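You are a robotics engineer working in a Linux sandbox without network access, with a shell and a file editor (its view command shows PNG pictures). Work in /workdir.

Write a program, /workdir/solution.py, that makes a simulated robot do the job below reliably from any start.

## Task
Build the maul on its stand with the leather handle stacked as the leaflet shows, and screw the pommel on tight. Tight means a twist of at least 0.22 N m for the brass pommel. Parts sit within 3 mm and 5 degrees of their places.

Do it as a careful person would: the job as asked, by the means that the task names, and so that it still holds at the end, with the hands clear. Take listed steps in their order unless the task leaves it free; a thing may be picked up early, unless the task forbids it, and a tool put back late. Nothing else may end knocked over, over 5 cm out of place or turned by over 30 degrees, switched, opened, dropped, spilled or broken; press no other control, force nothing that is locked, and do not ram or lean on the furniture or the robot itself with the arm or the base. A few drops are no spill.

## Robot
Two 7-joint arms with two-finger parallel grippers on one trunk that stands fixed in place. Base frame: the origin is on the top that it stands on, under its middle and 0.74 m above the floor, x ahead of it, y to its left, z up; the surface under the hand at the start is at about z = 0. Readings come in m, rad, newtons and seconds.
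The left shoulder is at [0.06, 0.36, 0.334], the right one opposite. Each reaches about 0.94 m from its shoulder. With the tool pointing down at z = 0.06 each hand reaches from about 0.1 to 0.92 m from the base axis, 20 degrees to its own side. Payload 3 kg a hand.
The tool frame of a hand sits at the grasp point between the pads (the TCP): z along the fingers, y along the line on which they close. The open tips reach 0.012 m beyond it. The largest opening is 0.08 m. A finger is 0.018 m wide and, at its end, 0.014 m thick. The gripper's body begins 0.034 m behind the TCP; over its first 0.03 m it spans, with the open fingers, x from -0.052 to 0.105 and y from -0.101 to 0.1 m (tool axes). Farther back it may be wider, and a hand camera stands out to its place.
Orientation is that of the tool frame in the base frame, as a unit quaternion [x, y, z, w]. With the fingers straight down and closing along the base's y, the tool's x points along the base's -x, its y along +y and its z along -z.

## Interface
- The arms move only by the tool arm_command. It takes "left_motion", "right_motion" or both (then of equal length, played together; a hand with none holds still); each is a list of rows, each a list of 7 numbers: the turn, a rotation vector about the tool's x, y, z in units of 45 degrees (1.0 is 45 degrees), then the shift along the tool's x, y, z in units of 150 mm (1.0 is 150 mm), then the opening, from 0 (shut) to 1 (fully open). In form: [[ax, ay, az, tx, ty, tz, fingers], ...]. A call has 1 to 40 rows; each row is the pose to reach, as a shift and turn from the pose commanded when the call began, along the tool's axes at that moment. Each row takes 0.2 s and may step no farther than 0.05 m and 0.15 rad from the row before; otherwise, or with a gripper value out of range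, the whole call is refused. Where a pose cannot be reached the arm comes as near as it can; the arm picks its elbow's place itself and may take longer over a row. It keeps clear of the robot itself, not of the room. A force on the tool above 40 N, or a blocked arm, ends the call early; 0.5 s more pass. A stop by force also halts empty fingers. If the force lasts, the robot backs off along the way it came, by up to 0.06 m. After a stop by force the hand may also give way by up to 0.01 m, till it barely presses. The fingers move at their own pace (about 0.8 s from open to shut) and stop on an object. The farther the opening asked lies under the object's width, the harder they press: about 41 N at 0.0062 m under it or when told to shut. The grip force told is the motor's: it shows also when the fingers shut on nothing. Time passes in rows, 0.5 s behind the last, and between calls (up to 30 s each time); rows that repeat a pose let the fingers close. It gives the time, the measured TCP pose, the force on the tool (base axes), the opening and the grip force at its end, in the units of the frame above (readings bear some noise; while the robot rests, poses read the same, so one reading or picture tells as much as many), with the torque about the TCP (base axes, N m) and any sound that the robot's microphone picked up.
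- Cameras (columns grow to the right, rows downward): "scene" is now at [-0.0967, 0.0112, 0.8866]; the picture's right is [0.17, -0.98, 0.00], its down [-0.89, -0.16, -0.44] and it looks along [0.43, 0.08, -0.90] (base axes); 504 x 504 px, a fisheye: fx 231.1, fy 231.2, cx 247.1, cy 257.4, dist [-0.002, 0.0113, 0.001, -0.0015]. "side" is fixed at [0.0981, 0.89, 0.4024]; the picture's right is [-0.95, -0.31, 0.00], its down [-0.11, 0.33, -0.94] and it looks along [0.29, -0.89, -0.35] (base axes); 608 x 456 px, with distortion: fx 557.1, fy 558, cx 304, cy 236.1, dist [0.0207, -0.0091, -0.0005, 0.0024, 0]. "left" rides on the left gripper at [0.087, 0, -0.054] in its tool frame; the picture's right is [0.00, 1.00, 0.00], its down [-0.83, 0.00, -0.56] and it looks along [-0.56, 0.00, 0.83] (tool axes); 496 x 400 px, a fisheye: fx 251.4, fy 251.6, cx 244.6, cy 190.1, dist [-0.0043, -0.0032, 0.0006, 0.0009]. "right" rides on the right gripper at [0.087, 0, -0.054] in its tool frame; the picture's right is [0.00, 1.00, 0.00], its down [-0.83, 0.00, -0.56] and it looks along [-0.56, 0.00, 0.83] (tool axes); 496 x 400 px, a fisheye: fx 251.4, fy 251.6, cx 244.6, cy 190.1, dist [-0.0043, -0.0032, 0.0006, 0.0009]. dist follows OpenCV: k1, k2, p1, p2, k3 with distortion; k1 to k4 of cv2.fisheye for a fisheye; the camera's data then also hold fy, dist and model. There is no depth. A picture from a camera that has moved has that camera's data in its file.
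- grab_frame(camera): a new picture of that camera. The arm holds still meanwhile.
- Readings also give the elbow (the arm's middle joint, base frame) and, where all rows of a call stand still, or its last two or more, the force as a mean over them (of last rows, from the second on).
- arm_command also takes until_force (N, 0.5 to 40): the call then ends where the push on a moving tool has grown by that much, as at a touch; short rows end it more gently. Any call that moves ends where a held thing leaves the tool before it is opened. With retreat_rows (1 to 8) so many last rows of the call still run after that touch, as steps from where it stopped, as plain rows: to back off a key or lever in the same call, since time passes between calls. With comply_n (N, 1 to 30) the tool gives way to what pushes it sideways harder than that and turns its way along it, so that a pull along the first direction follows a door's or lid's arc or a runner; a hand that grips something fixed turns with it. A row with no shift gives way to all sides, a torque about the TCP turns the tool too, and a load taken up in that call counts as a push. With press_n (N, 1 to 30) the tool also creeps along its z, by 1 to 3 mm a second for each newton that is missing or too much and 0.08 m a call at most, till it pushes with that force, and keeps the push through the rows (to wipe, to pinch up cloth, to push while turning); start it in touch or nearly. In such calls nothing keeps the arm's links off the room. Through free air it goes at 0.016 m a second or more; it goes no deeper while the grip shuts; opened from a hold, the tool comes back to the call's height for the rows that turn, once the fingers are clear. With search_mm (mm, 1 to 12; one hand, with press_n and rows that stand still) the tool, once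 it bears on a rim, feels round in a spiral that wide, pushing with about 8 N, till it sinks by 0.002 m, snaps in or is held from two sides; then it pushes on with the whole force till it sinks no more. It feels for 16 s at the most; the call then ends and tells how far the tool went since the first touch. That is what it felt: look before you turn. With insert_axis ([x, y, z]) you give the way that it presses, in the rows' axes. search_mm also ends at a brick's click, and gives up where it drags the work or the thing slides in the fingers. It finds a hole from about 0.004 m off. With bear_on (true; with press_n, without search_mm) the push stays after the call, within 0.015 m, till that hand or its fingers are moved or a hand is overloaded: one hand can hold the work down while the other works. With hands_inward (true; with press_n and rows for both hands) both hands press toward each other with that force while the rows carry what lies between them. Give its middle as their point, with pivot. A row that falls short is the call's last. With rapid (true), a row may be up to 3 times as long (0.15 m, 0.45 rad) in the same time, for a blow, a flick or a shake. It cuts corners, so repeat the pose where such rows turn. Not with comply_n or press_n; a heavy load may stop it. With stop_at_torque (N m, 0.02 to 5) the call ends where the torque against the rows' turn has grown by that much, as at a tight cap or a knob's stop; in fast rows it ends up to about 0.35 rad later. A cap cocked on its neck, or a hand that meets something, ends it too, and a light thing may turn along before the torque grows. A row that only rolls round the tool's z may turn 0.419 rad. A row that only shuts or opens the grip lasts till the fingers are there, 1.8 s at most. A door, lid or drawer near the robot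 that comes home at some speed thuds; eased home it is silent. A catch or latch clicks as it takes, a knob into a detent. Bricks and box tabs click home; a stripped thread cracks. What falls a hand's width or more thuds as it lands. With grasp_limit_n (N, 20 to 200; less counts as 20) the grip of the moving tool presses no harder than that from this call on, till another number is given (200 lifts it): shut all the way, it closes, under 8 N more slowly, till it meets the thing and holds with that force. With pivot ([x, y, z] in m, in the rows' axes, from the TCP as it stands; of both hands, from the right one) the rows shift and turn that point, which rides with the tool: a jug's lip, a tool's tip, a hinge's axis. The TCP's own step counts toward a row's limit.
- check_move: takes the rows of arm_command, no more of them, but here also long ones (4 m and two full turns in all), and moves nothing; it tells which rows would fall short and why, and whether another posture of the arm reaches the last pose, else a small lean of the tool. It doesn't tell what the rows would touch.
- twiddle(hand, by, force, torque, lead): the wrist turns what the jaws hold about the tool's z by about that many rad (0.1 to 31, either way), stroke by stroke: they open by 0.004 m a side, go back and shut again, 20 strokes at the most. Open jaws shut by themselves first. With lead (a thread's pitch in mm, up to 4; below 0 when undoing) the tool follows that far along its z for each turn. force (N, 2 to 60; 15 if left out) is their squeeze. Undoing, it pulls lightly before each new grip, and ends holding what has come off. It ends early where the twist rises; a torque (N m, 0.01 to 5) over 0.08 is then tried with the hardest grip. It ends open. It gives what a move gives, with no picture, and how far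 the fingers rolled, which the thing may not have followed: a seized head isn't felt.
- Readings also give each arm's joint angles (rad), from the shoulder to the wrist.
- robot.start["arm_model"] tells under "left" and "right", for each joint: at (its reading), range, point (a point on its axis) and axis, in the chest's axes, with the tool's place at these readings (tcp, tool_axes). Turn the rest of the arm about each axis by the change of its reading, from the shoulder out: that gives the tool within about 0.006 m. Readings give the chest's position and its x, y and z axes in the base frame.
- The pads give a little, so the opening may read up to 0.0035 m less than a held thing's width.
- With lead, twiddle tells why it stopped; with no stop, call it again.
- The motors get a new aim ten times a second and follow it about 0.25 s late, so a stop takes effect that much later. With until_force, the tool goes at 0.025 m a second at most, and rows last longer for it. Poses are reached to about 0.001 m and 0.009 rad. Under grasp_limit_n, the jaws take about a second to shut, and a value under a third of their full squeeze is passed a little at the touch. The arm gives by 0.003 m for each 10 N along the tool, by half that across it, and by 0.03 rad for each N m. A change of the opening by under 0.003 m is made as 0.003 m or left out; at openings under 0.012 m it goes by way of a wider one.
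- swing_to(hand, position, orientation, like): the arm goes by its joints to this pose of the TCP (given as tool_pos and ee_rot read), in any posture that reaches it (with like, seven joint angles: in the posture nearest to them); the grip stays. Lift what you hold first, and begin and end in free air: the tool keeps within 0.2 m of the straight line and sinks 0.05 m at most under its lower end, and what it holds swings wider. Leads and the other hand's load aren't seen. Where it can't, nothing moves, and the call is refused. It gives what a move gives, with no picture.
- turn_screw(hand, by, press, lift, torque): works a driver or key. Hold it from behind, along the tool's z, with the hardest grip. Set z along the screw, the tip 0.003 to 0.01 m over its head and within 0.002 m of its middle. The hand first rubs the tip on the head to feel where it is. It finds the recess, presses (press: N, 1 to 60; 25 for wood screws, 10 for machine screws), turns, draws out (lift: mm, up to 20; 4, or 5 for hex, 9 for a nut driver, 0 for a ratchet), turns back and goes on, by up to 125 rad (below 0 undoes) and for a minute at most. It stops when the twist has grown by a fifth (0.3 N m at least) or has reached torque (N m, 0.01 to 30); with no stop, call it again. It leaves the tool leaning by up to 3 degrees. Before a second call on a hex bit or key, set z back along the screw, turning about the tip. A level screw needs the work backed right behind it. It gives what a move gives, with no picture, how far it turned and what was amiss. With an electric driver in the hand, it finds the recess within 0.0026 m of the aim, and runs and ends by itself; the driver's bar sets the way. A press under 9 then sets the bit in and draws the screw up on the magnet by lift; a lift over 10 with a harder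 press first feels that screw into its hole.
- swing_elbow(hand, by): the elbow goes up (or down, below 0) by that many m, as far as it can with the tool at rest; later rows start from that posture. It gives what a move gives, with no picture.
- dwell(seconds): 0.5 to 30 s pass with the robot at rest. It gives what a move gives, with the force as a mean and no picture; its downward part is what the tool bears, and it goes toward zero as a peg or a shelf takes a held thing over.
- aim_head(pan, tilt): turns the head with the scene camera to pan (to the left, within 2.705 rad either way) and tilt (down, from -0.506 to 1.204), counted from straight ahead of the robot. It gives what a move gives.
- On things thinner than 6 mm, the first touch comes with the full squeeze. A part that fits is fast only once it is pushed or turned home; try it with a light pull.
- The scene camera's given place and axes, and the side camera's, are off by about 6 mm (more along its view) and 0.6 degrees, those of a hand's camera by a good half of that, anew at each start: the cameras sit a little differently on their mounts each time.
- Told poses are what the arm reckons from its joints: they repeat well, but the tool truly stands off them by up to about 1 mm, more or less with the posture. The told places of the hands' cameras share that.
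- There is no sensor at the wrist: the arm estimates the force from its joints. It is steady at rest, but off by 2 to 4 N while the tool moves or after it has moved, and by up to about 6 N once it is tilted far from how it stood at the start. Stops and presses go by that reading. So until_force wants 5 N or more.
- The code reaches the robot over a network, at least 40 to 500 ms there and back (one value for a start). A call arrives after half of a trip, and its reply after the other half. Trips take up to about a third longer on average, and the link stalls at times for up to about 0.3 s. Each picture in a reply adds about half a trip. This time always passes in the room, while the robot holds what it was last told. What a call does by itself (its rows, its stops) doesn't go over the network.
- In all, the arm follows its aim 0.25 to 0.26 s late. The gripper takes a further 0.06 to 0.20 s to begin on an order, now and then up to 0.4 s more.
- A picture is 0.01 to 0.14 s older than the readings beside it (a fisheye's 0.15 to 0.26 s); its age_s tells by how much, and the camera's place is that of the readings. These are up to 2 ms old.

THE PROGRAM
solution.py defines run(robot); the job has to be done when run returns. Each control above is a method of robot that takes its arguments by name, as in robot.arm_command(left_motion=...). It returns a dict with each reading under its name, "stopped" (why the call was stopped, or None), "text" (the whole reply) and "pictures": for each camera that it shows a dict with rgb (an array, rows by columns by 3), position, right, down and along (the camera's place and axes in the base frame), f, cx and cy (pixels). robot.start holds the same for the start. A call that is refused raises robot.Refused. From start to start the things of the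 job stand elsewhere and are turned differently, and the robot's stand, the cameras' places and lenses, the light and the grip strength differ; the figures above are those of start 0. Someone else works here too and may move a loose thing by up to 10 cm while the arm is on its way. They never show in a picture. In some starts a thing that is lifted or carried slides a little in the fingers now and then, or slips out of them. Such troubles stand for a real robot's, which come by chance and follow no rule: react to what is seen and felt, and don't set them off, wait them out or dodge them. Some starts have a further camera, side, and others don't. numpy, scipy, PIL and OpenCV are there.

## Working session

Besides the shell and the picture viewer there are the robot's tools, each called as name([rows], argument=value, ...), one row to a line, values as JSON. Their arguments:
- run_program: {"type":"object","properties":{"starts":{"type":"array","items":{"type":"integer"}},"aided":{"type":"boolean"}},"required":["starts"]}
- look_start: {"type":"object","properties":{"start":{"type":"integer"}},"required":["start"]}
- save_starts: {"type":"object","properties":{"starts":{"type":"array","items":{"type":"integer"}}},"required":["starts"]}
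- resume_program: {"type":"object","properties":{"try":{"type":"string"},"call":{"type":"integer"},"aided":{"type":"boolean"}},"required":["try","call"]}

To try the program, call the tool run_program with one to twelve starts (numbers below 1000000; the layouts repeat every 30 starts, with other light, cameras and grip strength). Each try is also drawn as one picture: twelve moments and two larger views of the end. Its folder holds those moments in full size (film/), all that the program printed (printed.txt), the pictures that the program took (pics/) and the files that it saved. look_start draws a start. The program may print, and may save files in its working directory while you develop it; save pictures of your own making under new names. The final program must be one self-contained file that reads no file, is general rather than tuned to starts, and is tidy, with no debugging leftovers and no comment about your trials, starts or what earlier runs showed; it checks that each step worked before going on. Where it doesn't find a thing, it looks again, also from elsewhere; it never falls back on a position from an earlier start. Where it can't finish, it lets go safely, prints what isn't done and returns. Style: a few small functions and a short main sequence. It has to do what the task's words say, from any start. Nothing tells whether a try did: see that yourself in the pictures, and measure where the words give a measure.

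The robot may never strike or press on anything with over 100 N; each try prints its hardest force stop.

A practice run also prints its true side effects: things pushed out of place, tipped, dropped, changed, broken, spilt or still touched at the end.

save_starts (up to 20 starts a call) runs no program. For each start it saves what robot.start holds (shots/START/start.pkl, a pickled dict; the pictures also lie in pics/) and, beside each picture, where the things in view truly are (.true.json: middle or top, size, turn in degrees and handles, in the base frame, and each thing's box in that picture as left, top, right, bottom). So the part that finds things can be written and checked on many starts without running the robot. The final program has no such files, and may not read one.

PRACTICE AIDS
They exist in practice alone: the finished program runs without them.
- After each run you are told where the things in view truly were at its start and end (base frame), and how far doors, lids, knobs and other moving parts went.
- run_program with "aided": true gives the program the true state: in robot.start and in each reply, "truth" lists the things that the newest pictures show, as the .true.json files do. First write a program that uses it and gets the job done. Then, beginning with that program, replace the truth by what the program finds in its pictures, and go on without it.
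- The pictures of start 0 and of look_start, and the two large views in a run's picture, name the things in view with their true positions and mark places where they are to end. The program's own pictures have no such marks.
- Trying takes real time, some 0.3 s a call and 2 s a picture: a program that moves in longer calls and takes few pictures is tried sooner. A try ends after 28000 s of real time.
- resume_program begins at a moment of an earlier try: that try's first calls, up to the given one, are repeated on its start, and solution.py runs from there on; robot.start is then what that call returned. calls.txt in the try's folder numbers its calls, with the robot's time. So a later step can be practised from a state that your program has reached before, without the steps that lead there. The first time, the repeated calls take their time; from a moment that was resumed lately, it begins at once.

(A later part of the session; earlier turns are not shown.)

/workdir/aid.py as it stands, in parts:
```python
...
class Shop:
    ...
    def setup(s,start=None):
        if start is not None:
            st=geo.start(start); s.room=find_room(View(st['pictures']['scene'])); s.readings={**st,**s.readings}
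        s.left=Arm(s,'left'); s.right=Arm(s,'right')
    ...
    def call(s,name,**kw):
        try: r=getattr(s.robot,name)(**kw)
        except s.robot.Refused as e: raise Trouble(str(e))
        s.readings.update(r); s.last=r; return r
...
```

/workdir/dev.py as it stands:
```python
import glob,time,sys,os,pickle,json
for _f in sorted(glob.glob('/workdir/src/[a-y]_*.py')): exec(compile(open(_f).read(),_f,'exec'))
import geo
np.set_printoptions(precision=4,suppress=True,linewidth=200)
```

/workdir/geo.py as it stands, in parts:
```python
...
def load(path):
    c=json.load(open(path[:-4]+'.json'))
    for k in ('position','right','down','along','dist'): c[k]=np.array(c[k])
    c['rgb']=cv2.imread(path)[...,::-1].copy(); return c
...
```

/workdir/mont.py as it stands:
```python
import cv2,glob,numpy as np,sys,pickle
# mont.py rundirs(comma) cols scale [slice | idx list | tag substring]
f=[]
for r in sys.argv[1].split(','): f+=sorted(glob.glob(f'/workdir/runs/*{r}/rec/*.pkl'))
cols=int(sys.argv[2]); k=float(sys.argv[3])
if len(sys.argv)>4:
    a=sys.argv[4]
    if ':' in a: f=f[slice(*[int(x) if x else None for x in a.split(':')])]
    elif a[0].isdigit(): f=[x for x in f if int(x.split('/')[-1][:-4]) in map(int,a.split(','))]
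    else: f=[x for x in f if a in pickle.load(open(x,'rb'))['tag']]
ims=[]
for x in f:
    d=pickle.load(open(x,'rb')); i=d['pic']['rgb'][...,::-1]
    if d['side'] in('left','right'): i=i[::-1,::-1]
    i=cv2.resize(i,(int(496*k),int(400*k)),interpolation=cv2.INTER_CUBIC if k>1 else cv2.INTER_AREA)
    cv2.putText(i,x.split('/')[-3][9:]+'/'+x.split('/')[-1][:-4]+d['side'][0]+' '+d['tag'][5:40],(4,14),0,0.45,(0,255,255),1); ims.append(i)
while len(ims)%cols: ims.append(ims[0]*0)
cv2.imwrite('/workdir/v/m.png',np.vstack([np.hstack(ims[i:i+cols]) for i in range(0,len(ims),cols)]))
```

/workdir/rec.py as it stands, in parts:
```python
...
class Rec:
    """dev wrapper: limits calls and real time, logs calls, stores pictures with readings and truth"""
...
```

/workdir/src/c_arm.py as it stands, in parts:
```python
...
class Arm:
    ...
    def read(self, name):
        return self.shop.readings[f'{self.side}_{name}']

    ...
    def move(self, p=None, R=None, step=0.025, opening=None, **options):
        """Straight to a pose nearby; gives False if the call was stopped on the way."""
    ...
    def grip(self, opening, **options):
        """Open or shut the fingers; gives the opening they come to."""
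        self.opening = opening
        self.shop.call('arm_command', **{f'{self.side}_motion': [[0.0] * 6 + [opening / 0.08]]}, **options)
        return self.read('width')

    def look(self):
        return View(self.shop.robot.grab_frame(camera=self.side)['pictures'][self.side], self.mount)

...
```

resume_program(try="013_start0", call=100, aided=true)

```text
start 0: the program ran to its end; ended at 412 s after 218 calls; force stops 0; side effects: ml pommel is still touched; picture: runs/015_start0/film.png
truly, at the start (base frame, m): maul stand middle [0.351, 0.009, 0.013], turned -153.0 degrees; maul rod middle [0.348, 0.41, 0.113], turned 13.0 degrees; maul head middle [0.396, 0.223, 0.044], turned 44.0 degrees; brass bolster middle [0.42, 0.302, 0.015], turned -80.0 degrees; black leather disc middle [0.161, -0.158, 0.006], turned 16.0 degrees; turquoise leather spacer middle [0.251, 0.349, 0.02], turned -91.0 degrees; tan leather disc middle [0.407, -0.202, 0.015], turned -15.0 degrees; natural leather disc middle [0.25, 0.209, 0.015], turned -91.0 degrees; red leather spacer middle [0.26, -0.18, 0.02], turned -90.0 degrees; tan leather disc middle [0.421, 0.403, 0.015], turned 78.0 degrees; red leather spacer middle [0.33, -0.39, 0.02], turned -90.0 degrees; natural leather disc middle [0.369, -0.15, 0.015], turned 174.0 degrees; tan leather disc middle [0.165, -0.251, 0.006], turned 180.0 degrees; turquoise leather spacer middle [0.33, -0.32, 0.02], turned -90.0 degrees; black leather disc middle [0.273, 0.414, 0.015], turned -57.0 degrees; steel washer middle [0.26, -0.25, 0.019], turned -90.0 degrees
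truly, at the end (base frame, m): maul stand middle [0.351, 0.009, 0.013], turned -153.0 degrees; maul rod middle [0.351, 0.01, 0.122], turned -32.0 degrees; maul head middle [0.351, 0.01, 0.062], turned 0.0 degrees; brass bolster middle [0.352, 0.01, 0.103], turned -109.0 degrees; black leather disc middle [0.351, 0.01, 0.205], turned -43.0 degrees; turquoise leather spacer middle [0.351, 0.01, 0.122], turned -116.0 degrees; tan leather disc middle [0.352, 0.01, 0.131], turned -29.0 degrees; natural leather disc middle [0.351, 0.01, 0.143], turned -105.0 degrees; red leather spacer middle [0.351, 0.01, 0.151], turned -90.0 degrees; tan leather disc middle [0.351, 0.01, 0.159], turned 64.0 degrees; red leather spacer middle [0.351, 0.01, 0.168], turned -15.0 degrees; natural leather disc middle [0.351, 0.01, 0.176], turned 129.0 degrees; tan leather disc middle [0.351, 0.01, 0.188], turned 135.0 degrees; turquoise leather spacer middle [0.351, 0.01, 0.197], turned -59.0 degrees; black leather disc middle [0.351, 0.009, 0.114], turned -105.0 degrees; steel washer middle [0.351, 0.01, 0.212], turned -77.0 degrees
turquoise leather spacer left lean 42.0 w 0.0318 off [-0.0061  0.      0.0062]
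turq True [0.3512 0.0099 0.2004]
tan leather disc right lean 15.0 w 0.0321 off [-0.0042  0.      0.0155]
tan l True [0.3507 0.0092 0.2003]
natural leather disc left lean 42.0 w 0.0311 off [-0.0113  0.      0.0128]
natural True [0.3516 0.0097 0.2002]
red leather spacer right lean 30.0 w 0.0311 off [-0.0042  0.      0.0081]
red True [0.3515 0.0105 0.1999]
tan leather disc left lean 15.0 w 0.0319 off [-0.0041  0.      0.0155]
tan l True [0.3511 0.0097 0.2001]
red leather spacer right lean 30.0 w 0.0319 off [-0.005   0.      0.0079]
red True [0.3505 0.0089 0.2006]
natural leather disc right lean 15.0 w 0.0316 off [-0.0042  0.      0.0153]
natural True [0.3507 0.0102 0.2001]
tan leather disc right lean 42.0 w 0.0311 off [-0.0117  0.      0.0126]
tan l True [0.3509 0.009  0.1995]
turquoise leather spacer right lean 30.0 w 0.0311 off [-0.0046  0.      0.0079]
turq False [0.3513 0.01   0.2094]
black leather disc right lean 42.0 w 0.0311 off [-0.0118  0.      0.0124]
black False [0.3515 0.0101 0.2163]
steel washer right lean 42.0 w 0.0318 off [-0.0059  0.      0.0068]
washer False [0.3517 0.0099 0.2261]
pommel right lean 0.0 w 0.0349 off [-0.      0.      0.0138]
[('maul stand', [0.351, 0.009, 0.013], 0), ('maul rod', [0.351, 0.01, 0.122], 0), ('maul head', [0.351, 0.01, 0.062], 0), ('brass bolster', [0.352, 0.01, 0.103], 0), ('black leather disc', [0.351, 0.01, 0.205], 0), ('turquoise leather spacer', [0.351, 0.01, 0.122], 0), ('tan leather disc', [0.352, 0.01, 0.131], 0), ('natural leather disc', [0.351, 0.01, 0.143], 0), ('red leather spacer', [0.351, 0.01, 0.151], 0), ('tan leather disc', [0.351, 0.01, 0.159], 0), ('red leather spacer', [0.351, 0.01, 0.168], 0), ('natural leather disc', [0.351, 0.01, 0.176], 0), ('tan leather disc', [0.351, 0.01, 0.188], 0), ('turquoise leather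 spacer', [0.351, 0.01, 0.197], 0), ('black leather disc', [0.351, 0.009, 0.114], 0), ('steel washer', [0.351, 0.01, 0.212], 0)]
```

```bash
cd /workdir && python mont.py 015_start0 4 0.8 -18: ; tail -22 runs/015_start0/log.txt | cut -c1-150; tail -3 runs/015_start0/calls.txt
```

```text
197 t=387.7 real 247 arm_command right move [0.3513, 0.0097, 0.2903] w 0.0547 F [-0.8, -0.3, -1.2]  
198 PIC right look
199 t=390.3 real 249 swing_to right swing<take_up<look_at [0.4935, -0.4111, 0.2093] w 0.0547 F [0.0, -0.7, 1.6]  
200 t=391.7 real 250 swing_to right swing<take_up<look_at [0.49, -0.3032, 0.0419] w 0.0547 F [-0.5, -1.1, 0.3]  
201 PIC right look<look_at
202 t=394.1 real 252 swing_to right swing<take_up<look_at [0.4571, -0.263, 0.0718] w 0.0547 F [-2.2, 1.5, -1.4]  
203 PIC right look<look_at
204 t=397.0 real 254 swing_to right swing<take_up<look_at [0.4485, -0.2928, 0.0802] w 0.0547 F [0.7, 1.1, -1.3]  
205 PIC right look<look_at
206 t=398.6 real 255 arm_command right grip<pick [0.4486, -0.2927, 0.0799] w 0.0798 F [0.7, 1.1, -1.1]  
207 t=401.0 real 257 swing_to right swing<take_up<pick [0.4296, -0.2878, 0.0726] w 0.0798 F [0.1, 0.8, -0.5]  
208 PIC right look<pick
209 t=402.7 real 258 arm_command right move<pick [0.4305, -0.2879, 0.0434] w 0.0518 F [0.3, 0.2, -0.5]  
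210 t=404.2 real 259 arm_command right move<pick [0.4301, -0.2883, 0.0228] w 0.0518 F [-0.5, 0.7, 0.4]  
211 t=405.5 real 260 arm_command right grip<pick [0.4301, -0.2884, 0.0228] w 0.0349 F [-0.8, 0.1, 0.1]  
212 t=407.1 real 261 arm_command right move<pick [0.4293, -0.2882, 0.083] w 0.0349 F [0.5, -0.5, -3.0]  
213 PIC right look<pick
214 t=409.3 real 264 swing_to right swing<take_up<over [0.3504, 0.0097, 0.2847] w 0.0349 F [-1.4, -0.8, -2.2]  
215 t=410.6 real 265 arm_command right move<over [0.3515, 0.0091, 0.2452] w 0.0349 F [0.1, -1.1, -1.1]  
216 PIC right look
217 PIC side 
218 PIC scene 
316 410.9 s grab_frame
317 411.2 s grab_frame
318 411.5 s grab_frame
```

View /workdir/v/m.png

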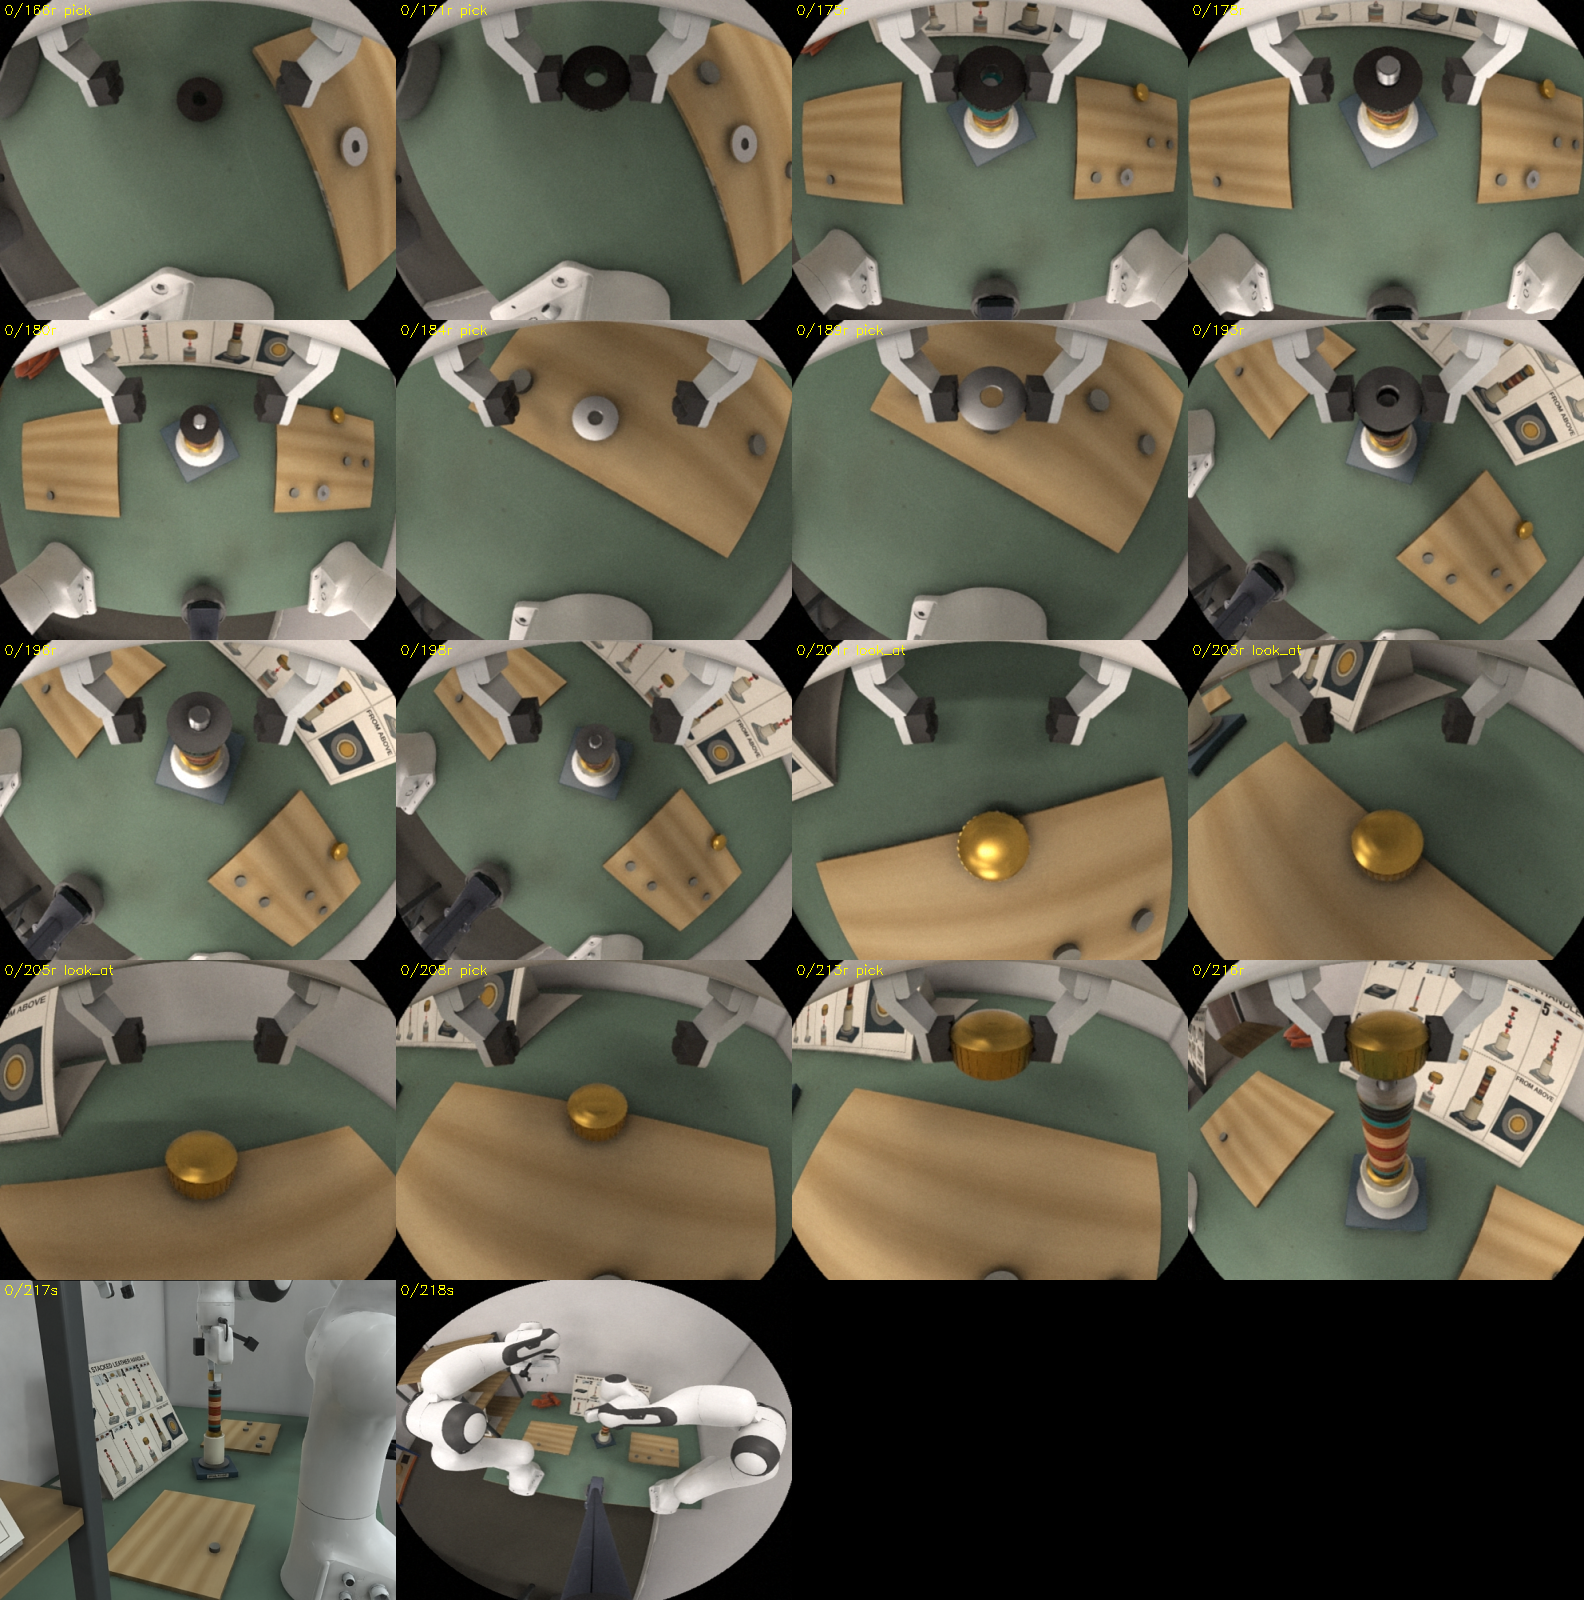

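```bash
cd /workdir
cat > solution.py <<'E'
import sys; sys.path.insert(0,'/workdir')
from aid import *
def run(robot):
    robot=Rec(robot,40,400); S=Shop(robot); S.setup(0)
    a=S.right; a.opening=0.0
    ok=a.move(a.p-0.025*UP,until_force=6,step=0.004); print(ok,a.p,a.read('contact_force')); a.look()
    for k in range(3):
        r=S.call('twiddle',hand='right',by=25,force=25,torque=0.35,lead=1.5); print(a.p, a.read('ft_torque'), [l for l in r['text'].split('\n') if not l.startswith(('left_','right_','chest','head'))], r['stopped'],[k for k in r if not k.startswith(('left_','right_'))])
        a.look()
        if r['stopped']: break
    robot.grab_frame(camera='side'); robot.grab_frame(camera='scene'); print([(t['name'],t['centre'],t['yaw']) for t in robot.things if 'maul' in t['name']])
E
```

```text
(no output)
```

resume_program(try="015_start0", call=316, aided=true)

```text
start 0: the program ran to its end; ended at 506 s after 8 calls; force stops 0; side effects: none; picture: runs/016_start0/film.png
truly, at the start (base frame, m): maul stand middle [0.351, 0.009, 0.013], turned -153.0 degrees; maul rod middle [0.348, 0.41, 0.113], turned 13.0 degrees; maul head middle [0.396, 0.223, 0.044], turned 44.0 degrees; brass bolster middle [0.42, 0.302, 0.015], turned -80.0 degrees; black leather disc middle [0.161, -0.158, 0.006], turned 16.0 degrees; turquoise leather spacer middle [0.251, 0.349, 0.02], turned -91.0 degrees; tan leather disc middle [0.407, -0.202, 0.015], turned -15.0 degrees; natural leather disc middle [0.25, 0.209, 0.015], turned -91.0 degrees; red leather spacer middle [0.26, -0.18, 0.02], turned -90.0 degrees; tan leather disc middle [0.421, 0.403, 0.015], turned 78.0 degrees; red leather spacer middle [0.33, -0.39, 0.02], turned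 -90.0 degrees; natural leather disc middle [0.369, -0.15, 0.015], turned 174.0 degrees; tan leather disc middle [0.165, -0.251, 0.006], turned 180.0 degrees; turquoise leather spacer middle [0.33, -0.32, 0.02], turned -90.0 degrees; black leather disc middle [0.273, 0.414, 0.015], turned -57.0 degrees; steel washer middle [0.26, -0.25, 0.019], turned -90.0 degrees
truly, at the end (base frame, m): maul stand middle [0.351, 0.009, 0.013], turned -153.0 degrees; maul rod middle [0.352, 0.009, 0.122], turned -32.0 degrees; maul head middle [0.352, 0.009, 0.062], turned 0.0 degrees; brass bolster middle [0.352, 0.009, 0.102], turned -109.0 degrees; black leather disc middle [0.352, 0.009, 0.206], turned -44.0 degrees; turquoise leather spacer middle [0.352, 0.009, 0.122], turned -116.0 degrees; tan leather disc middle [0.352, 0.009, 0.131], turned -29.0 degrees; natural leather disc middle [0.352, 0.009, 0.143], turned -105.0 degrees; red leather spacer middle [0.351, 0.009, 0.151], turned -90.0 degrees; tan leather disc middle [0.352, 0.009, 0.16], turned 64.0 degrees; red leather spacer middle [0.352, 0.009, 0.168], turned -15.0 degrees; natural leather disc middle [0.352, 0.009, 0.177], turned 129.0 degrees; tan leather disc middle [0.352, 0.009, 0.189], turned 135.0 degrees; turquoise leather spacer middle [0.352, 0.009, 0.197], turned -59.0 degrees; black leather disc middle [0.352, 0.008, 0.114], turned -105.0 degrees; steel washer middle [0.352, 0.009, 0.213], turned -77.0 degrees
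False [0.3523 0.0102 0.2328] [-1.9, 0.0, -1.0]
[0.3512 0.0093 0.2281] [0.18, -0.07, 0.03] ['time: 479.1', 'fingers rolled: 17.104', 'strokes: 6'] None ['stopped', 'text', 'time', 'chest position', 'chest axes', 'head pan, tilt', 'fingers rolled', 'strokes', 'truth', 'pictures']
[0.3517 0.009  0.2267] [0.08, -0.03, 0.07] ['time: 505.2', 'fingers rolled: 1.937', 'strokes: 3', 'stopped: the twist at the wrist rose to the torque asked for'] the twist at the wrist rose to the torque asked for ['stopped', 'text', 'time', 'chest position', 'chest axes', 'head pan, tilt', 'fingers rolled', 'strokes', 'truth', 'pictures']
[('maul stand', [0.351, 0.009, 0.013], -153.0), ('maul rod', [0.352, 0.009, 0.122], -32.0), ('maul head', [0.352, 0.009, 0.062], 0.0)]
```

```bash
cd /workdir && cut -c1-330 runs/016_start0/log.txt; python - <<'E'
import pickle,glob,cv2,numpy as np
P=[pickle.load(open(f,'rb')) for f in sorted(glob.glob('/workdir/runs/016_start0/rec/*.pkl'))]
ims=[cv2.resize(p['pic']['rgb'][::-1,::-1,::-1][20:260,128:368],(480,480),interpolation=cv2.INTER_CUBIC) for p in P[:3]]
ims.append(cv2.resize(P[3]['pic']['rgb'][90:330,210:450,::-1],(480,480),interpolation=cv2.INTER_CUBIC))
cv2.imwrite('/workdir/v/m.png',np.hstack(ims))
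E
```

```text
1 t=413.0 real 5 arm_command right move [0.3523, 0.0102, 0.2328] w 0.0349 F [-1.9, 0.0, -1.0] {'until_force': 6} stopped in row 6 (right hand): the force on the tool changed by as much as was asked; the commanded pose now lies on the row's line, as far along as the tool got
2 PIC right look
3 t=479.1 real 207 twiddle right  [0.3512, 0.0093, 0.2281] w 0.054 F [-0.1, -1.2, 0.2] {'by': 25, 'force': 25, 'torque': 0.35, 'lead': 1.5} fingers rolled: 17.104 | strokes: 6
4 PIC right look
5 t=505.2 real 313 twiddle right  [0.3517, 0.009, 0.2267] w 0.0536 F [-0.7, -1.0, -1.9] {'by': 25, 'force': 25, 'torque': 0.35, 'lead': 1.5} fingers rolled: 1.937 | strokes: 3 | stopped: the twist at the wrist rose to the torque asked for
6 PIC right look
7 PIC side 
8 PIC scene 
```

View /workdir/v/m.png

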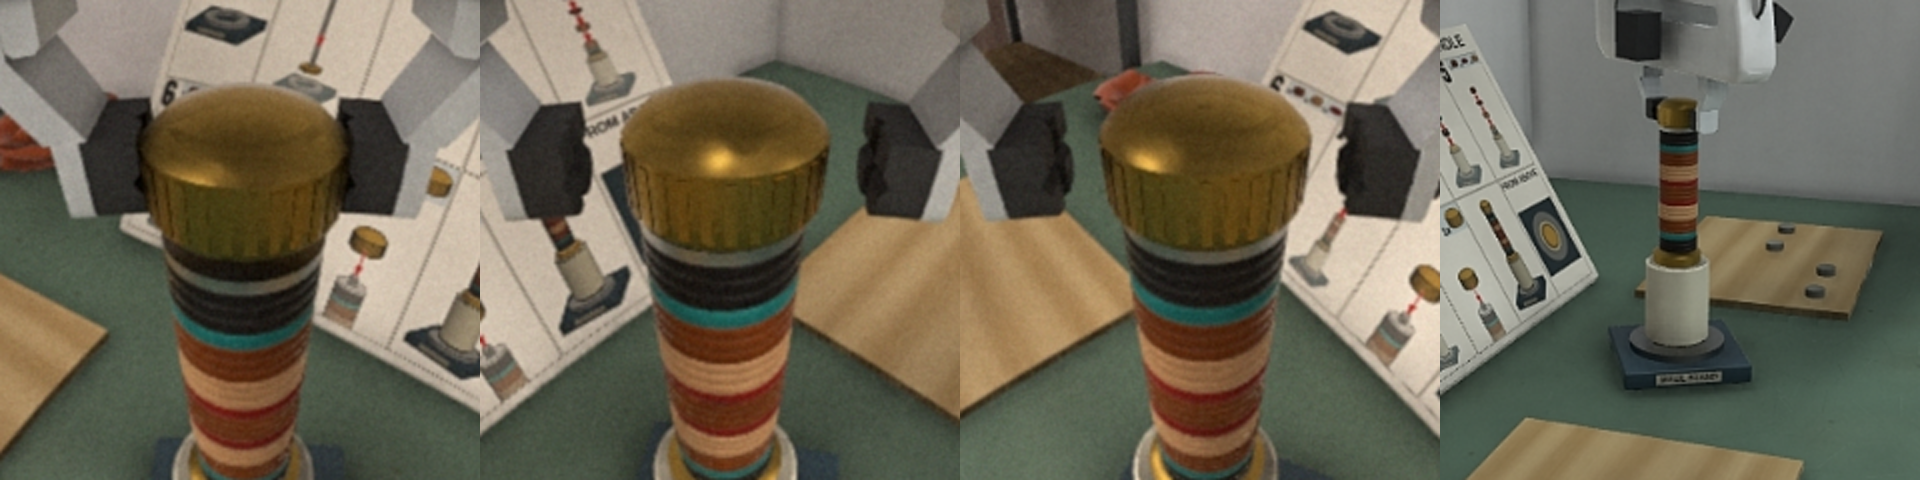

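```bash
cd /workdir
for d in runs/011_*; do echo $d $(stat -c %y $d/solution.py | cut -c12-19) $(stat -c %y $d/log.txt | cut -c12-19) $(stat -c %y $d/film.png | cut -c12-19) $(grep -o 'real [0-9]*' $d/log.txt | tail -1); done | sort -k3; awk '{print $2,$4,$5,$7}' runs/015_start0/log.txt | grep t= | sed -n '1,20p;120,140p'
cat > solution.py <<'E'
import sys; sys.path.insert(0,'/workdir')
from aid import *
def run(robot):
    robot=Rec(robot,60,500); S=Shop(robot); S.setup(0)
    a=S.right; a.opening=0.0
    ok=a.move(a.p-0.025*UP,until_force=6,step=0.004); print(ok,a.p,a.q)
    def roll(angle,step,dz=0,**kw):
        n=int(np.ceil(abs(angle)/step)); rows=[[0,0,angle*k/n/(np.pi/4),0,0,dz*k/n/0.15,a.opening/0.08] for k in range(1,n+1)]
        q=a.q[6]; r=S.call('arm_command',right_motion=rows,**kw); print('roll %.2f'%(a.q[6]-q),a.p,a.read('ft_torque'),a.read('contact_force'),r['stopped'],r['time'])
        return r['stopped']
    for k in range(7):
        room=a.limits[1,6]-0.15-a.q[6]
        room=min(room,4.6)
        if roll(room,0.4,dz=room*0.0015/2/np.pi,stop_at_torque=0.15): break
        a.grip(0.046); roll(-4.6 if a.q[6]-4.6>a.limits[0,6]+0.1 else a.limits[0,6]+0.1-a.q[6],0.41); a.grip(0.0)
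    for k in range(6):
        roll(0.1,0.03); S.call('dwell',seconds=0.5); print(a.read('ft_torque'))
        if abs(a.read('ft_torque')[2])>0.35: break
    a.grip(0.06); a.look()
E
```

```text
runs/011_start25 23:15:23 23:16:07 00:00:00 real 42
runs/011_start21 23:15:24 23:16:10 00:00:00 real 45
runs/011_start10 23:15:25 23:16:11 00:00:00 real 44
runs/011_start24 23:15:24 23:16:16 00:00:00 real 51
runs/011_start17 23:15:36 23:16:24 00:00:00 real 46
runs/011_start26 23:15:38 23:16:31 00:00:00 real 52
runs/011_start5 23:15:40 23:16:35 00:00:00 real 54
runs/011_start14 23:15:56 23:16:38 00:00:00 real 41
runs/011_start19 23:15:53 23:16:39 00:00:00 real 45
runs/011_start8 23:15:40 23:16:41 00:00:00 real 60
runs/011_start6 23:15:58 23:16:55 00:00:00 real 55
runs/011_start23 23:16:01 23:17:01 00:00:00 real 59
t=135.6 1 arm_command move
t=138.4 4 arm_command move
t=139.6 4 arm_command grip
t=141.3 5 arm_command move
t=142.7 6 arm_command grip<pick
t=144.1 6 swing_to swing<take_up<pick
t=146.5 7 swing_to swing<take_up<pick
t=148.2 8 arm_command move<pick
t=149.7 9 arm_command move<pick
t=151.2 10 arm_command grip<pick
t=152.8 11 arm_command move<pick
t=154.6 12 swing_to swing<take_up<over
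t=156.7 13 swing_to swing<take_up<over
t=158.0 14 arm_command move<over
t=160.9 16 arm_command move
t=162.0 17 arm_command grip
t=164.1 18 arm_command move
t=165.5 20 arm_command grip<pick
t=167.9 20 swing_to swing<take_up<pick
t=170.3 22 swing_to swing<take_up<pick
t=349.3 191 swing_to swing<take_up<pick
t=350.9 193 arm_command move<pick
t=352.3 194 arm_command move<pick
t=353.6 195 arm_command grip<pick
t=355.1 196 arm_command move<pick
t=357.1 199 swing_to swing<take_up<over
t=358.6 200 swing_to swing<take_up<over
t=359.9 201 arm_command move<over
t=362.6 208 arm_command move
t=364.0 213 arm_command grip
t=365.8 214 arm_command move
t=367.3 216 arm_command grip<pick
t=368.9 217 swing_to swing<take_up<pick
t=370.6 218 swing_to swing<take_up<pick
t=372.2 220 arm_command move<pick
t=373.6 221 arm_command move<pick
t=375.3 223 arm_command grip<pick
t=376.8 225 arm_command move<pick
t=379.3 228 swing_to swing<take_up<over
t=380.6 229 swing_to swing<take_up<over
t=382.0 230 arm_command move<over
```

resume_program(try="015_start0", call=316, aided=true)

```text
start 0: the program ran to its end; ended at 471 s after 32 calls; force stops 0; side effects: none; picture: runs/017_start0/film.png
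truly, at the start (base frame, m): maul stand middle [0.351, 0.009, 0.013], turned -153.0 degrees; maul rod middle [0.348, 0.41, 0.113], turned 13.0 degrees; maul head middle [0.396, 0.223, 0.044], turned 44.0 degrees; brass bolster middle [0.42, 0.302, 0.015], turned -80.0 degrees; black leather disc middle [0.161, -0.158, 0.006], turned 16.0 degrees; turquoise leather spacer middle [0.251, 0.349, 0.02], turned -91.0 degrees; tan leather disc middle [0.407, -0.202, 0.015], turned -15.0 degrees; natural leather disc middle [0.25, 0.209, 0.015], turned -91.0 degrees; red leather spacer middle [0.26, -0.18, 0.02], turned -90.0 degrees; tan leather disc middle [0.421, 0.403, 0.015], turned 78.0 degrees; red leather spacer middle [0.33, -0.39, 0.02], turned -90.0 degrees; natural leather disc middle [0.369, -0.15, 0.015], turned 174.0 degrees; tan leather disc middle [0.165, -0.251, 0.006], turned 180.0 degrees; turquoise leather spacer middle [0.33, -0.32, 0.02], turned -90.0 degrees; black leather disc middle [0.273, 0.414, 0.015], turned -57.0 degrees; steel washer middle [0.26, -0.25, 0.019], turned -90.0 degrees
truly, at the end (base frame, m): maul stand middle [0.351, 0.009, 0.013], turned -153.0 degrees; maul rod middle [0.351, 0.009, 0.122], turned -36.0 degrees; maul head middle [0.351, 0.01, 0.062], turned -4.0 degrees; brass bolster middle [0.352, 0.01, 0.103], turned -113.0 degrees; black leather disc middle [0.351, 0.01, 0.206], turned -47.0 degrees; turquoise leather spacer middle [0.352, 0.01, 0.122], turned -120.0 degrees; tan leather disc middle [0.352, 0.009, 0.131], turned -33.0 degrees; natural leather disc middle [0.351, 0.01, 0.143], turned -109.0 degrees; red leather spacer middle [0.351, 0.009, 0.151], turned -94.0 degrees; tan leather disc middle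 [0.351, 0.01, 0.16], turned 60.0 degrees; red leather spacer middle [0.351, 0.009, 0.168], turned -19.0 degrees; natural leather disc middle [0.351, 0.01, 0.177], turned 126.0 degrees; tan leather disc middle [0.351, 0.01, 0.189], turned 131.0 degrees; turquoise leather spacer middle [0.351, 0.01, 0.197], turned -63.0 degrees; black leather disc middle [0.351, 0.009, 0.114], turned -109.0 degrees; steel washer middle [0.351, 0.01, 0.213], turned -81.0 degrees
False [0.3522 0.0104 0.233 ] [ 0.81  -0.086  0.094  2.45   0.007  0.773  0.374]
roll 1.54 [0.3515 0.0091 0.2327] [-0.24, 0.17, 0.06] [-2.1, -3.2, 1.4] None 415.0
roll -4.58 [0.3513 0.0094 0.2322] [0.12, -0.01, 0.12] [0.0, -0.3, -0.2] None 419.4
roll 4.58 [0.3513 0.0094 0.2313] [0.07, 0.0, -0.06] [-0.4, -1.3, -1.0] None 424.3
roll -4.60 [0.3509 0.0097 0.2319] [0.08, -0.03, -0.01] [0.6, -1.1, -0.6] None 428.7
roll 4.59 [0.3513 0.0092 0.2305] [0.01, -0.14, -0.16] [-2.2, -0.5, -1.2] None 435.0
roll -4.60 [0.3516 0.0092 0.2301] [0.07, -0.06, 0.06] [-0.8, -0.7, -1.5] None 439.3
roll 4.58 [0.3515 0.009  0.2289] [-0.13, -0.04, 0.03] [-1.6, -0.4, -0.8] None 444.1
roll -4.59 [0.3517 0.0095 0.2293] [0.0, -0.12, -0.07] [-0.5, -1.2, -1.4] None 448.4
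roll 1.64 [0.3517 0.0088 0.229 ] [0.09, -0.09, 0.0] [-0.7, -1.3, -0.6] stopped in row 5 (right hand): the torque grew by the amount asked; the commanded pose is now the measured one 452.4
roll 0.10 [0.3516 0.0087 0.2289] [0.1, -0.08, 0.07] [-0.8, -1.1, -1.1] None 454.0
[0.13, -0.07, 0.06]
roll 0.10 [0.3515 0.0087 0.2289] [0.02, 0.07, 0.08] [-0.2, 0.0, -0.6] None 456.8
[0.03, 0.08, 0.08]
roll 0.10 [0.3514 0.0088 0.2289] [0.06, 0.0, 0.05] [-0.3, -0.5, -0.8] None 459.6
[0.05, 0.01, 0.03]
roll 0.10 [0.3514 0.0088 0.2289] [0.07, -0.04, 0.08] [-0.4, -0.9, 0.5] None 462.4
[0.07, -0.03, 0.06]
roll 0.10 [0.3514 0.0087 0.2288] [0.29, -0.09, 0.15] [-0.9, -2.1, 0.0] None 465.1
[0.3, -0.11, 0.12]
roll 0.10 [0.3514 0.0087 0.2288] [0.1, 0.08, 0.0] [-0.7, -1.1, -1.5] None 467.9
[0.09, 0.07, 0.0]
```

```bash
cd /workdir && python - <<'E'
s=open('solution.py').read()
s=s[:s.index('    for k in range(7):')]+'''    for k,room in enumerate((1.5,4.6,4.6,4.6,1.7)):
        roll(room,0.4,dz=room*0.0015/2/np.pi)
        if k<4: a.grip(0.046); roll(-4.6,0.41); a.grip(0.0)
    for k in range(19):
        roll(0.15,0.05); print([l for l in S.last['text'].split('\\n') if 'sound' in l or 'hear' in l or 'crack' in l],a.read('grasp_force'))
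        if abs(a.read('ft_torque')[2])>1.3: break
    a.grip(0.06); a.look()
'''
open('solution.py','w').write(s)
E
```

```text
(no output)
```

resume_program(try="015_start0", call=316, aided=true)

```text
start 0: the program ran to its end; ended at 480 s after 39 calls; force stops 0; side effects: none; picture: runs/018_start0/film.png
truly, at the start (base frame, m): maul stand middle [0.351, 0.009, 0.013], turned -153.0 degrees; maul rod middle [0.348, 0.41, 0.113], turned 13.0 degrees; maul head middle [0.396, 0.223, 0.044], turned 44.0 degrees; brass bolster middle [0.42, 0.302, 0.015], turned -80.0 degrees; black leather disc middle [0.161, -0.158, 0.006], turned 16.0 degrees; turquoise leather spacer middle [0.251, 0.349, 0.02], turned -91.0 degrees; tan leather disc middle [0.407, -0.202, 0.015], turned -15.0 degrees; natural leather disc middle [0.25, 0.209, 0.015], turned -91.0 degrees; red leather spacer middle [0.26, -0.18, 0.02], turned -90.0 degrees; tan leather disc middle [0.421, 0.403, 0.015], turned 78.0 degrees; red leather spacer middle [0.33, -0.39, 0.02], turned -90.0 degrees; natural leather disc middle [0.369, -0.15, 0.015], turned 174.0 degrees; tan leather disc middle [0.165, -0.251, 0.006], turned 180.0 degrees; turquoise leather spacer middle [0.33, -0.32, 0.02], turned -90.0 degrees; black leather disc middle [0.273, 0.414, 0.015], turned -57.0 degrees; steel washer middle [0.26, -0.25, 0.019], turned -90.0 degrees
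truly, at the end (base frame, m): maul stand middle [0.351, 0.009, 0.013], turned -153.0 degrees; maul rod middle [0.351, 0.009, 0.122], turned -37.0 degrees; maul head middle [0.351, 0.01, 0.062], turned -5.0 degrees; brass bolster middle [0.352, 0.009, 0.102], turned -114.0 degrees; black leather disc middle [0.351, 0.01, 0.206], turned -48.0 degrees; turquoise leather spacer middle [0.351, 0.01, 0.122], turned -120.0 degrees; tan leather disc middle [0.352, 0.009, 0.131], turned -34.0 degrees; natural leather disc middle [0.351, 0.01, 0.143], turned -109.0 degrees; red leather spacer middle [0.351, 0.009, 0.151], turned -94.0 degrees; tan leather disc middle [0.351, 0.01, 0.16], turned 60.0 degrees; red leather spacer middle [0.351, 0.009, 0.168], turned -19.0 degrees; natural leather disc middle [0.351, 0.01, 0.177], turned 125.0 degrees; tan leather disc middle [0.351, 0.01, 0.189], turned 130.0 degrees; turquoise leather spacer middle [0.351, 0.01, 0.197], turned -64.0 degrees; black leather disc middle [0.351, 0.009, 0.114], turned -109.0 degrees; steel washer middle [0.351, 0.01, 0.213], turned -82.0 degrees
-0.086  0.094  2.45   0.007  0.773  0.374]
roll 1.48 [0.3516 0.0089 0.2327] [-0.08, -0.16, 0.0] [-2.3, -2.9, -2.2] None 414.6
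roll -4.59 [0.3513 0.0094 0.2322] [0.14, 0.0, 0.04] [-0.8, -1.5, 0.0] None 418.9
roll 4.59 [0.3514 0.0093 0.2312] [-0.09, 0.25, -0.02] [-1.3, -0.3, 0.0] None 424.0
roll -4.61 [0.3514 0.0097 0.2316] [0.01, -0.06, -0.02] [-0.9, 0.1, -0.1] None 428.3
roll 4.58 [0.3515 0.009  0.2304] [0.03, -0.13, 0.13] [-1.5, -1.4, 0.8] None 433.0
roll -4.61 [0.3514 0.0102 0.2304] [0.06, -0.12, 0.03] [-1.5, -0.8, -0.8] None 437.3
roll 4.59 [0.3511 0.0093 0.2292] [0.01, 0.25, -0.02] [-1.1, -0.4, -0.4] None 442.1
roll -4.59 [0.3515 0.0097 0.2291] [-0.06, 0.08, 0.02] [-0.1, -0.3, 0.4] None 446.5
roll 1.69 [0.3514 0.0092 0.2288] [0.13, -0.02, 0.1] [-0.4, -1.8, -0.3] None 449.9
roll 0.15 [0.3514 0.0088 0.2287] [0.05, -0.08, 0.04] [-1.0, -1.3, 0.3] None 451.3
[] 40.6
roll 0.15 [0.3513 0.0092 0.2287] [0.23, -0.08, 0.04] [-0.9, -3.1, -0.9] None 452.7
[] 40.5
roll 0.14 [0.3512 0.009  0.2286] [0.17, -0.09, 0.04] [-0.4, -2.2, -0.9] None 454.0
[] 41.0
roll 0.16 [0.3511 0.0095 0.2287] [0.01, -0.06, -0.13] [0.2, -2.8, -0.9] None 455.4
[] 40.7
roll 0.15 [0.3511 0.0092 0.2286] [0.03, 0.07, 0.07] [-0.5, -0.8, -0.4] None 456.7
[] 40.6
roll 0.15 [0.3511 0.0088 0.2285] [0.09, 0.08, 0.01] [0.2, -0.7, -0.8] None 458.0
[] 40.5
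roll 0.15 [0.3514 0.0095 0.2285] [0.18, -0.17, 0.03] [-1.7, -1.4, -0.7] None 459.4
[] 40.7
roll 0.14 [0.3516 0.0095 0.2285] [-0.15, 0.05, 0.06] [-1.6, -0.8, -1.1] None 460.7
[] 40.9
roll 0.15 [0.3511 0.0092 0.2284] [0.01, -0.07, -0.03] [-1.4, -1.2, -1.3] None 462.1
[] 41.6
roll 0.14 [0.352  0.0091 0.2287] [-0.06, 0.11, 0.01] [-1.2, 0.4, -0.1] None 464.1
[] 40.9
roll 0.15 [0.3518 0.0091 0.2286] [0.12, 0.06, 0.13] [0.0, -1.7, -0.1] None 465.4
[] 41.2
roll 0.15 [0.3511 0.0093 0.2286] [0.05, -0.07, 0.17] [0.2, -1.3, -0.8] None 466.9
[] 40.9
roll 0.15 [0.3514 0.0095 0.2286] [0.11, -0.04, 0.23] [-1.8, -1.3, -1.9] None 468.3
[] 41.0
roll 0.14 [0.3513 0.0093 0.2285] [-0.16, 0.03, 0.21] [-0.4, 0.9, -1.2] None 469.8
[] 40.9
roll 0.15 [0.3512 0.0092 0.2285] [-0.21, 0.03, 0.27] [-0.3, 1.1, 0.3] None 471.9
[] 41.0
roll 0.15 [0.3508 0.0092 0.2286] [-0.01, 0.1, 0.44] [0.6, 0.5, -4.2] None 473.3
[] 41.2
roll 0.14 [0.3512 0.0095 0.2286] [-0.1, 0.31, 0.59] [0.8, 0.1, -1.4] None 474.6
[] 41.4
roll 0.15 [0.3511 0.0093 0.2286] [0.16, -0.01, 0.57] [0.1, -1.3, -2.2] None 475.9
[] 40.7
roll 0.15 [0.3508 0.0096 0.229 ] [0.13, -0.08, 0.44] [-0.2, -0.5, -0.6] None 477.3
[] 40.9
```

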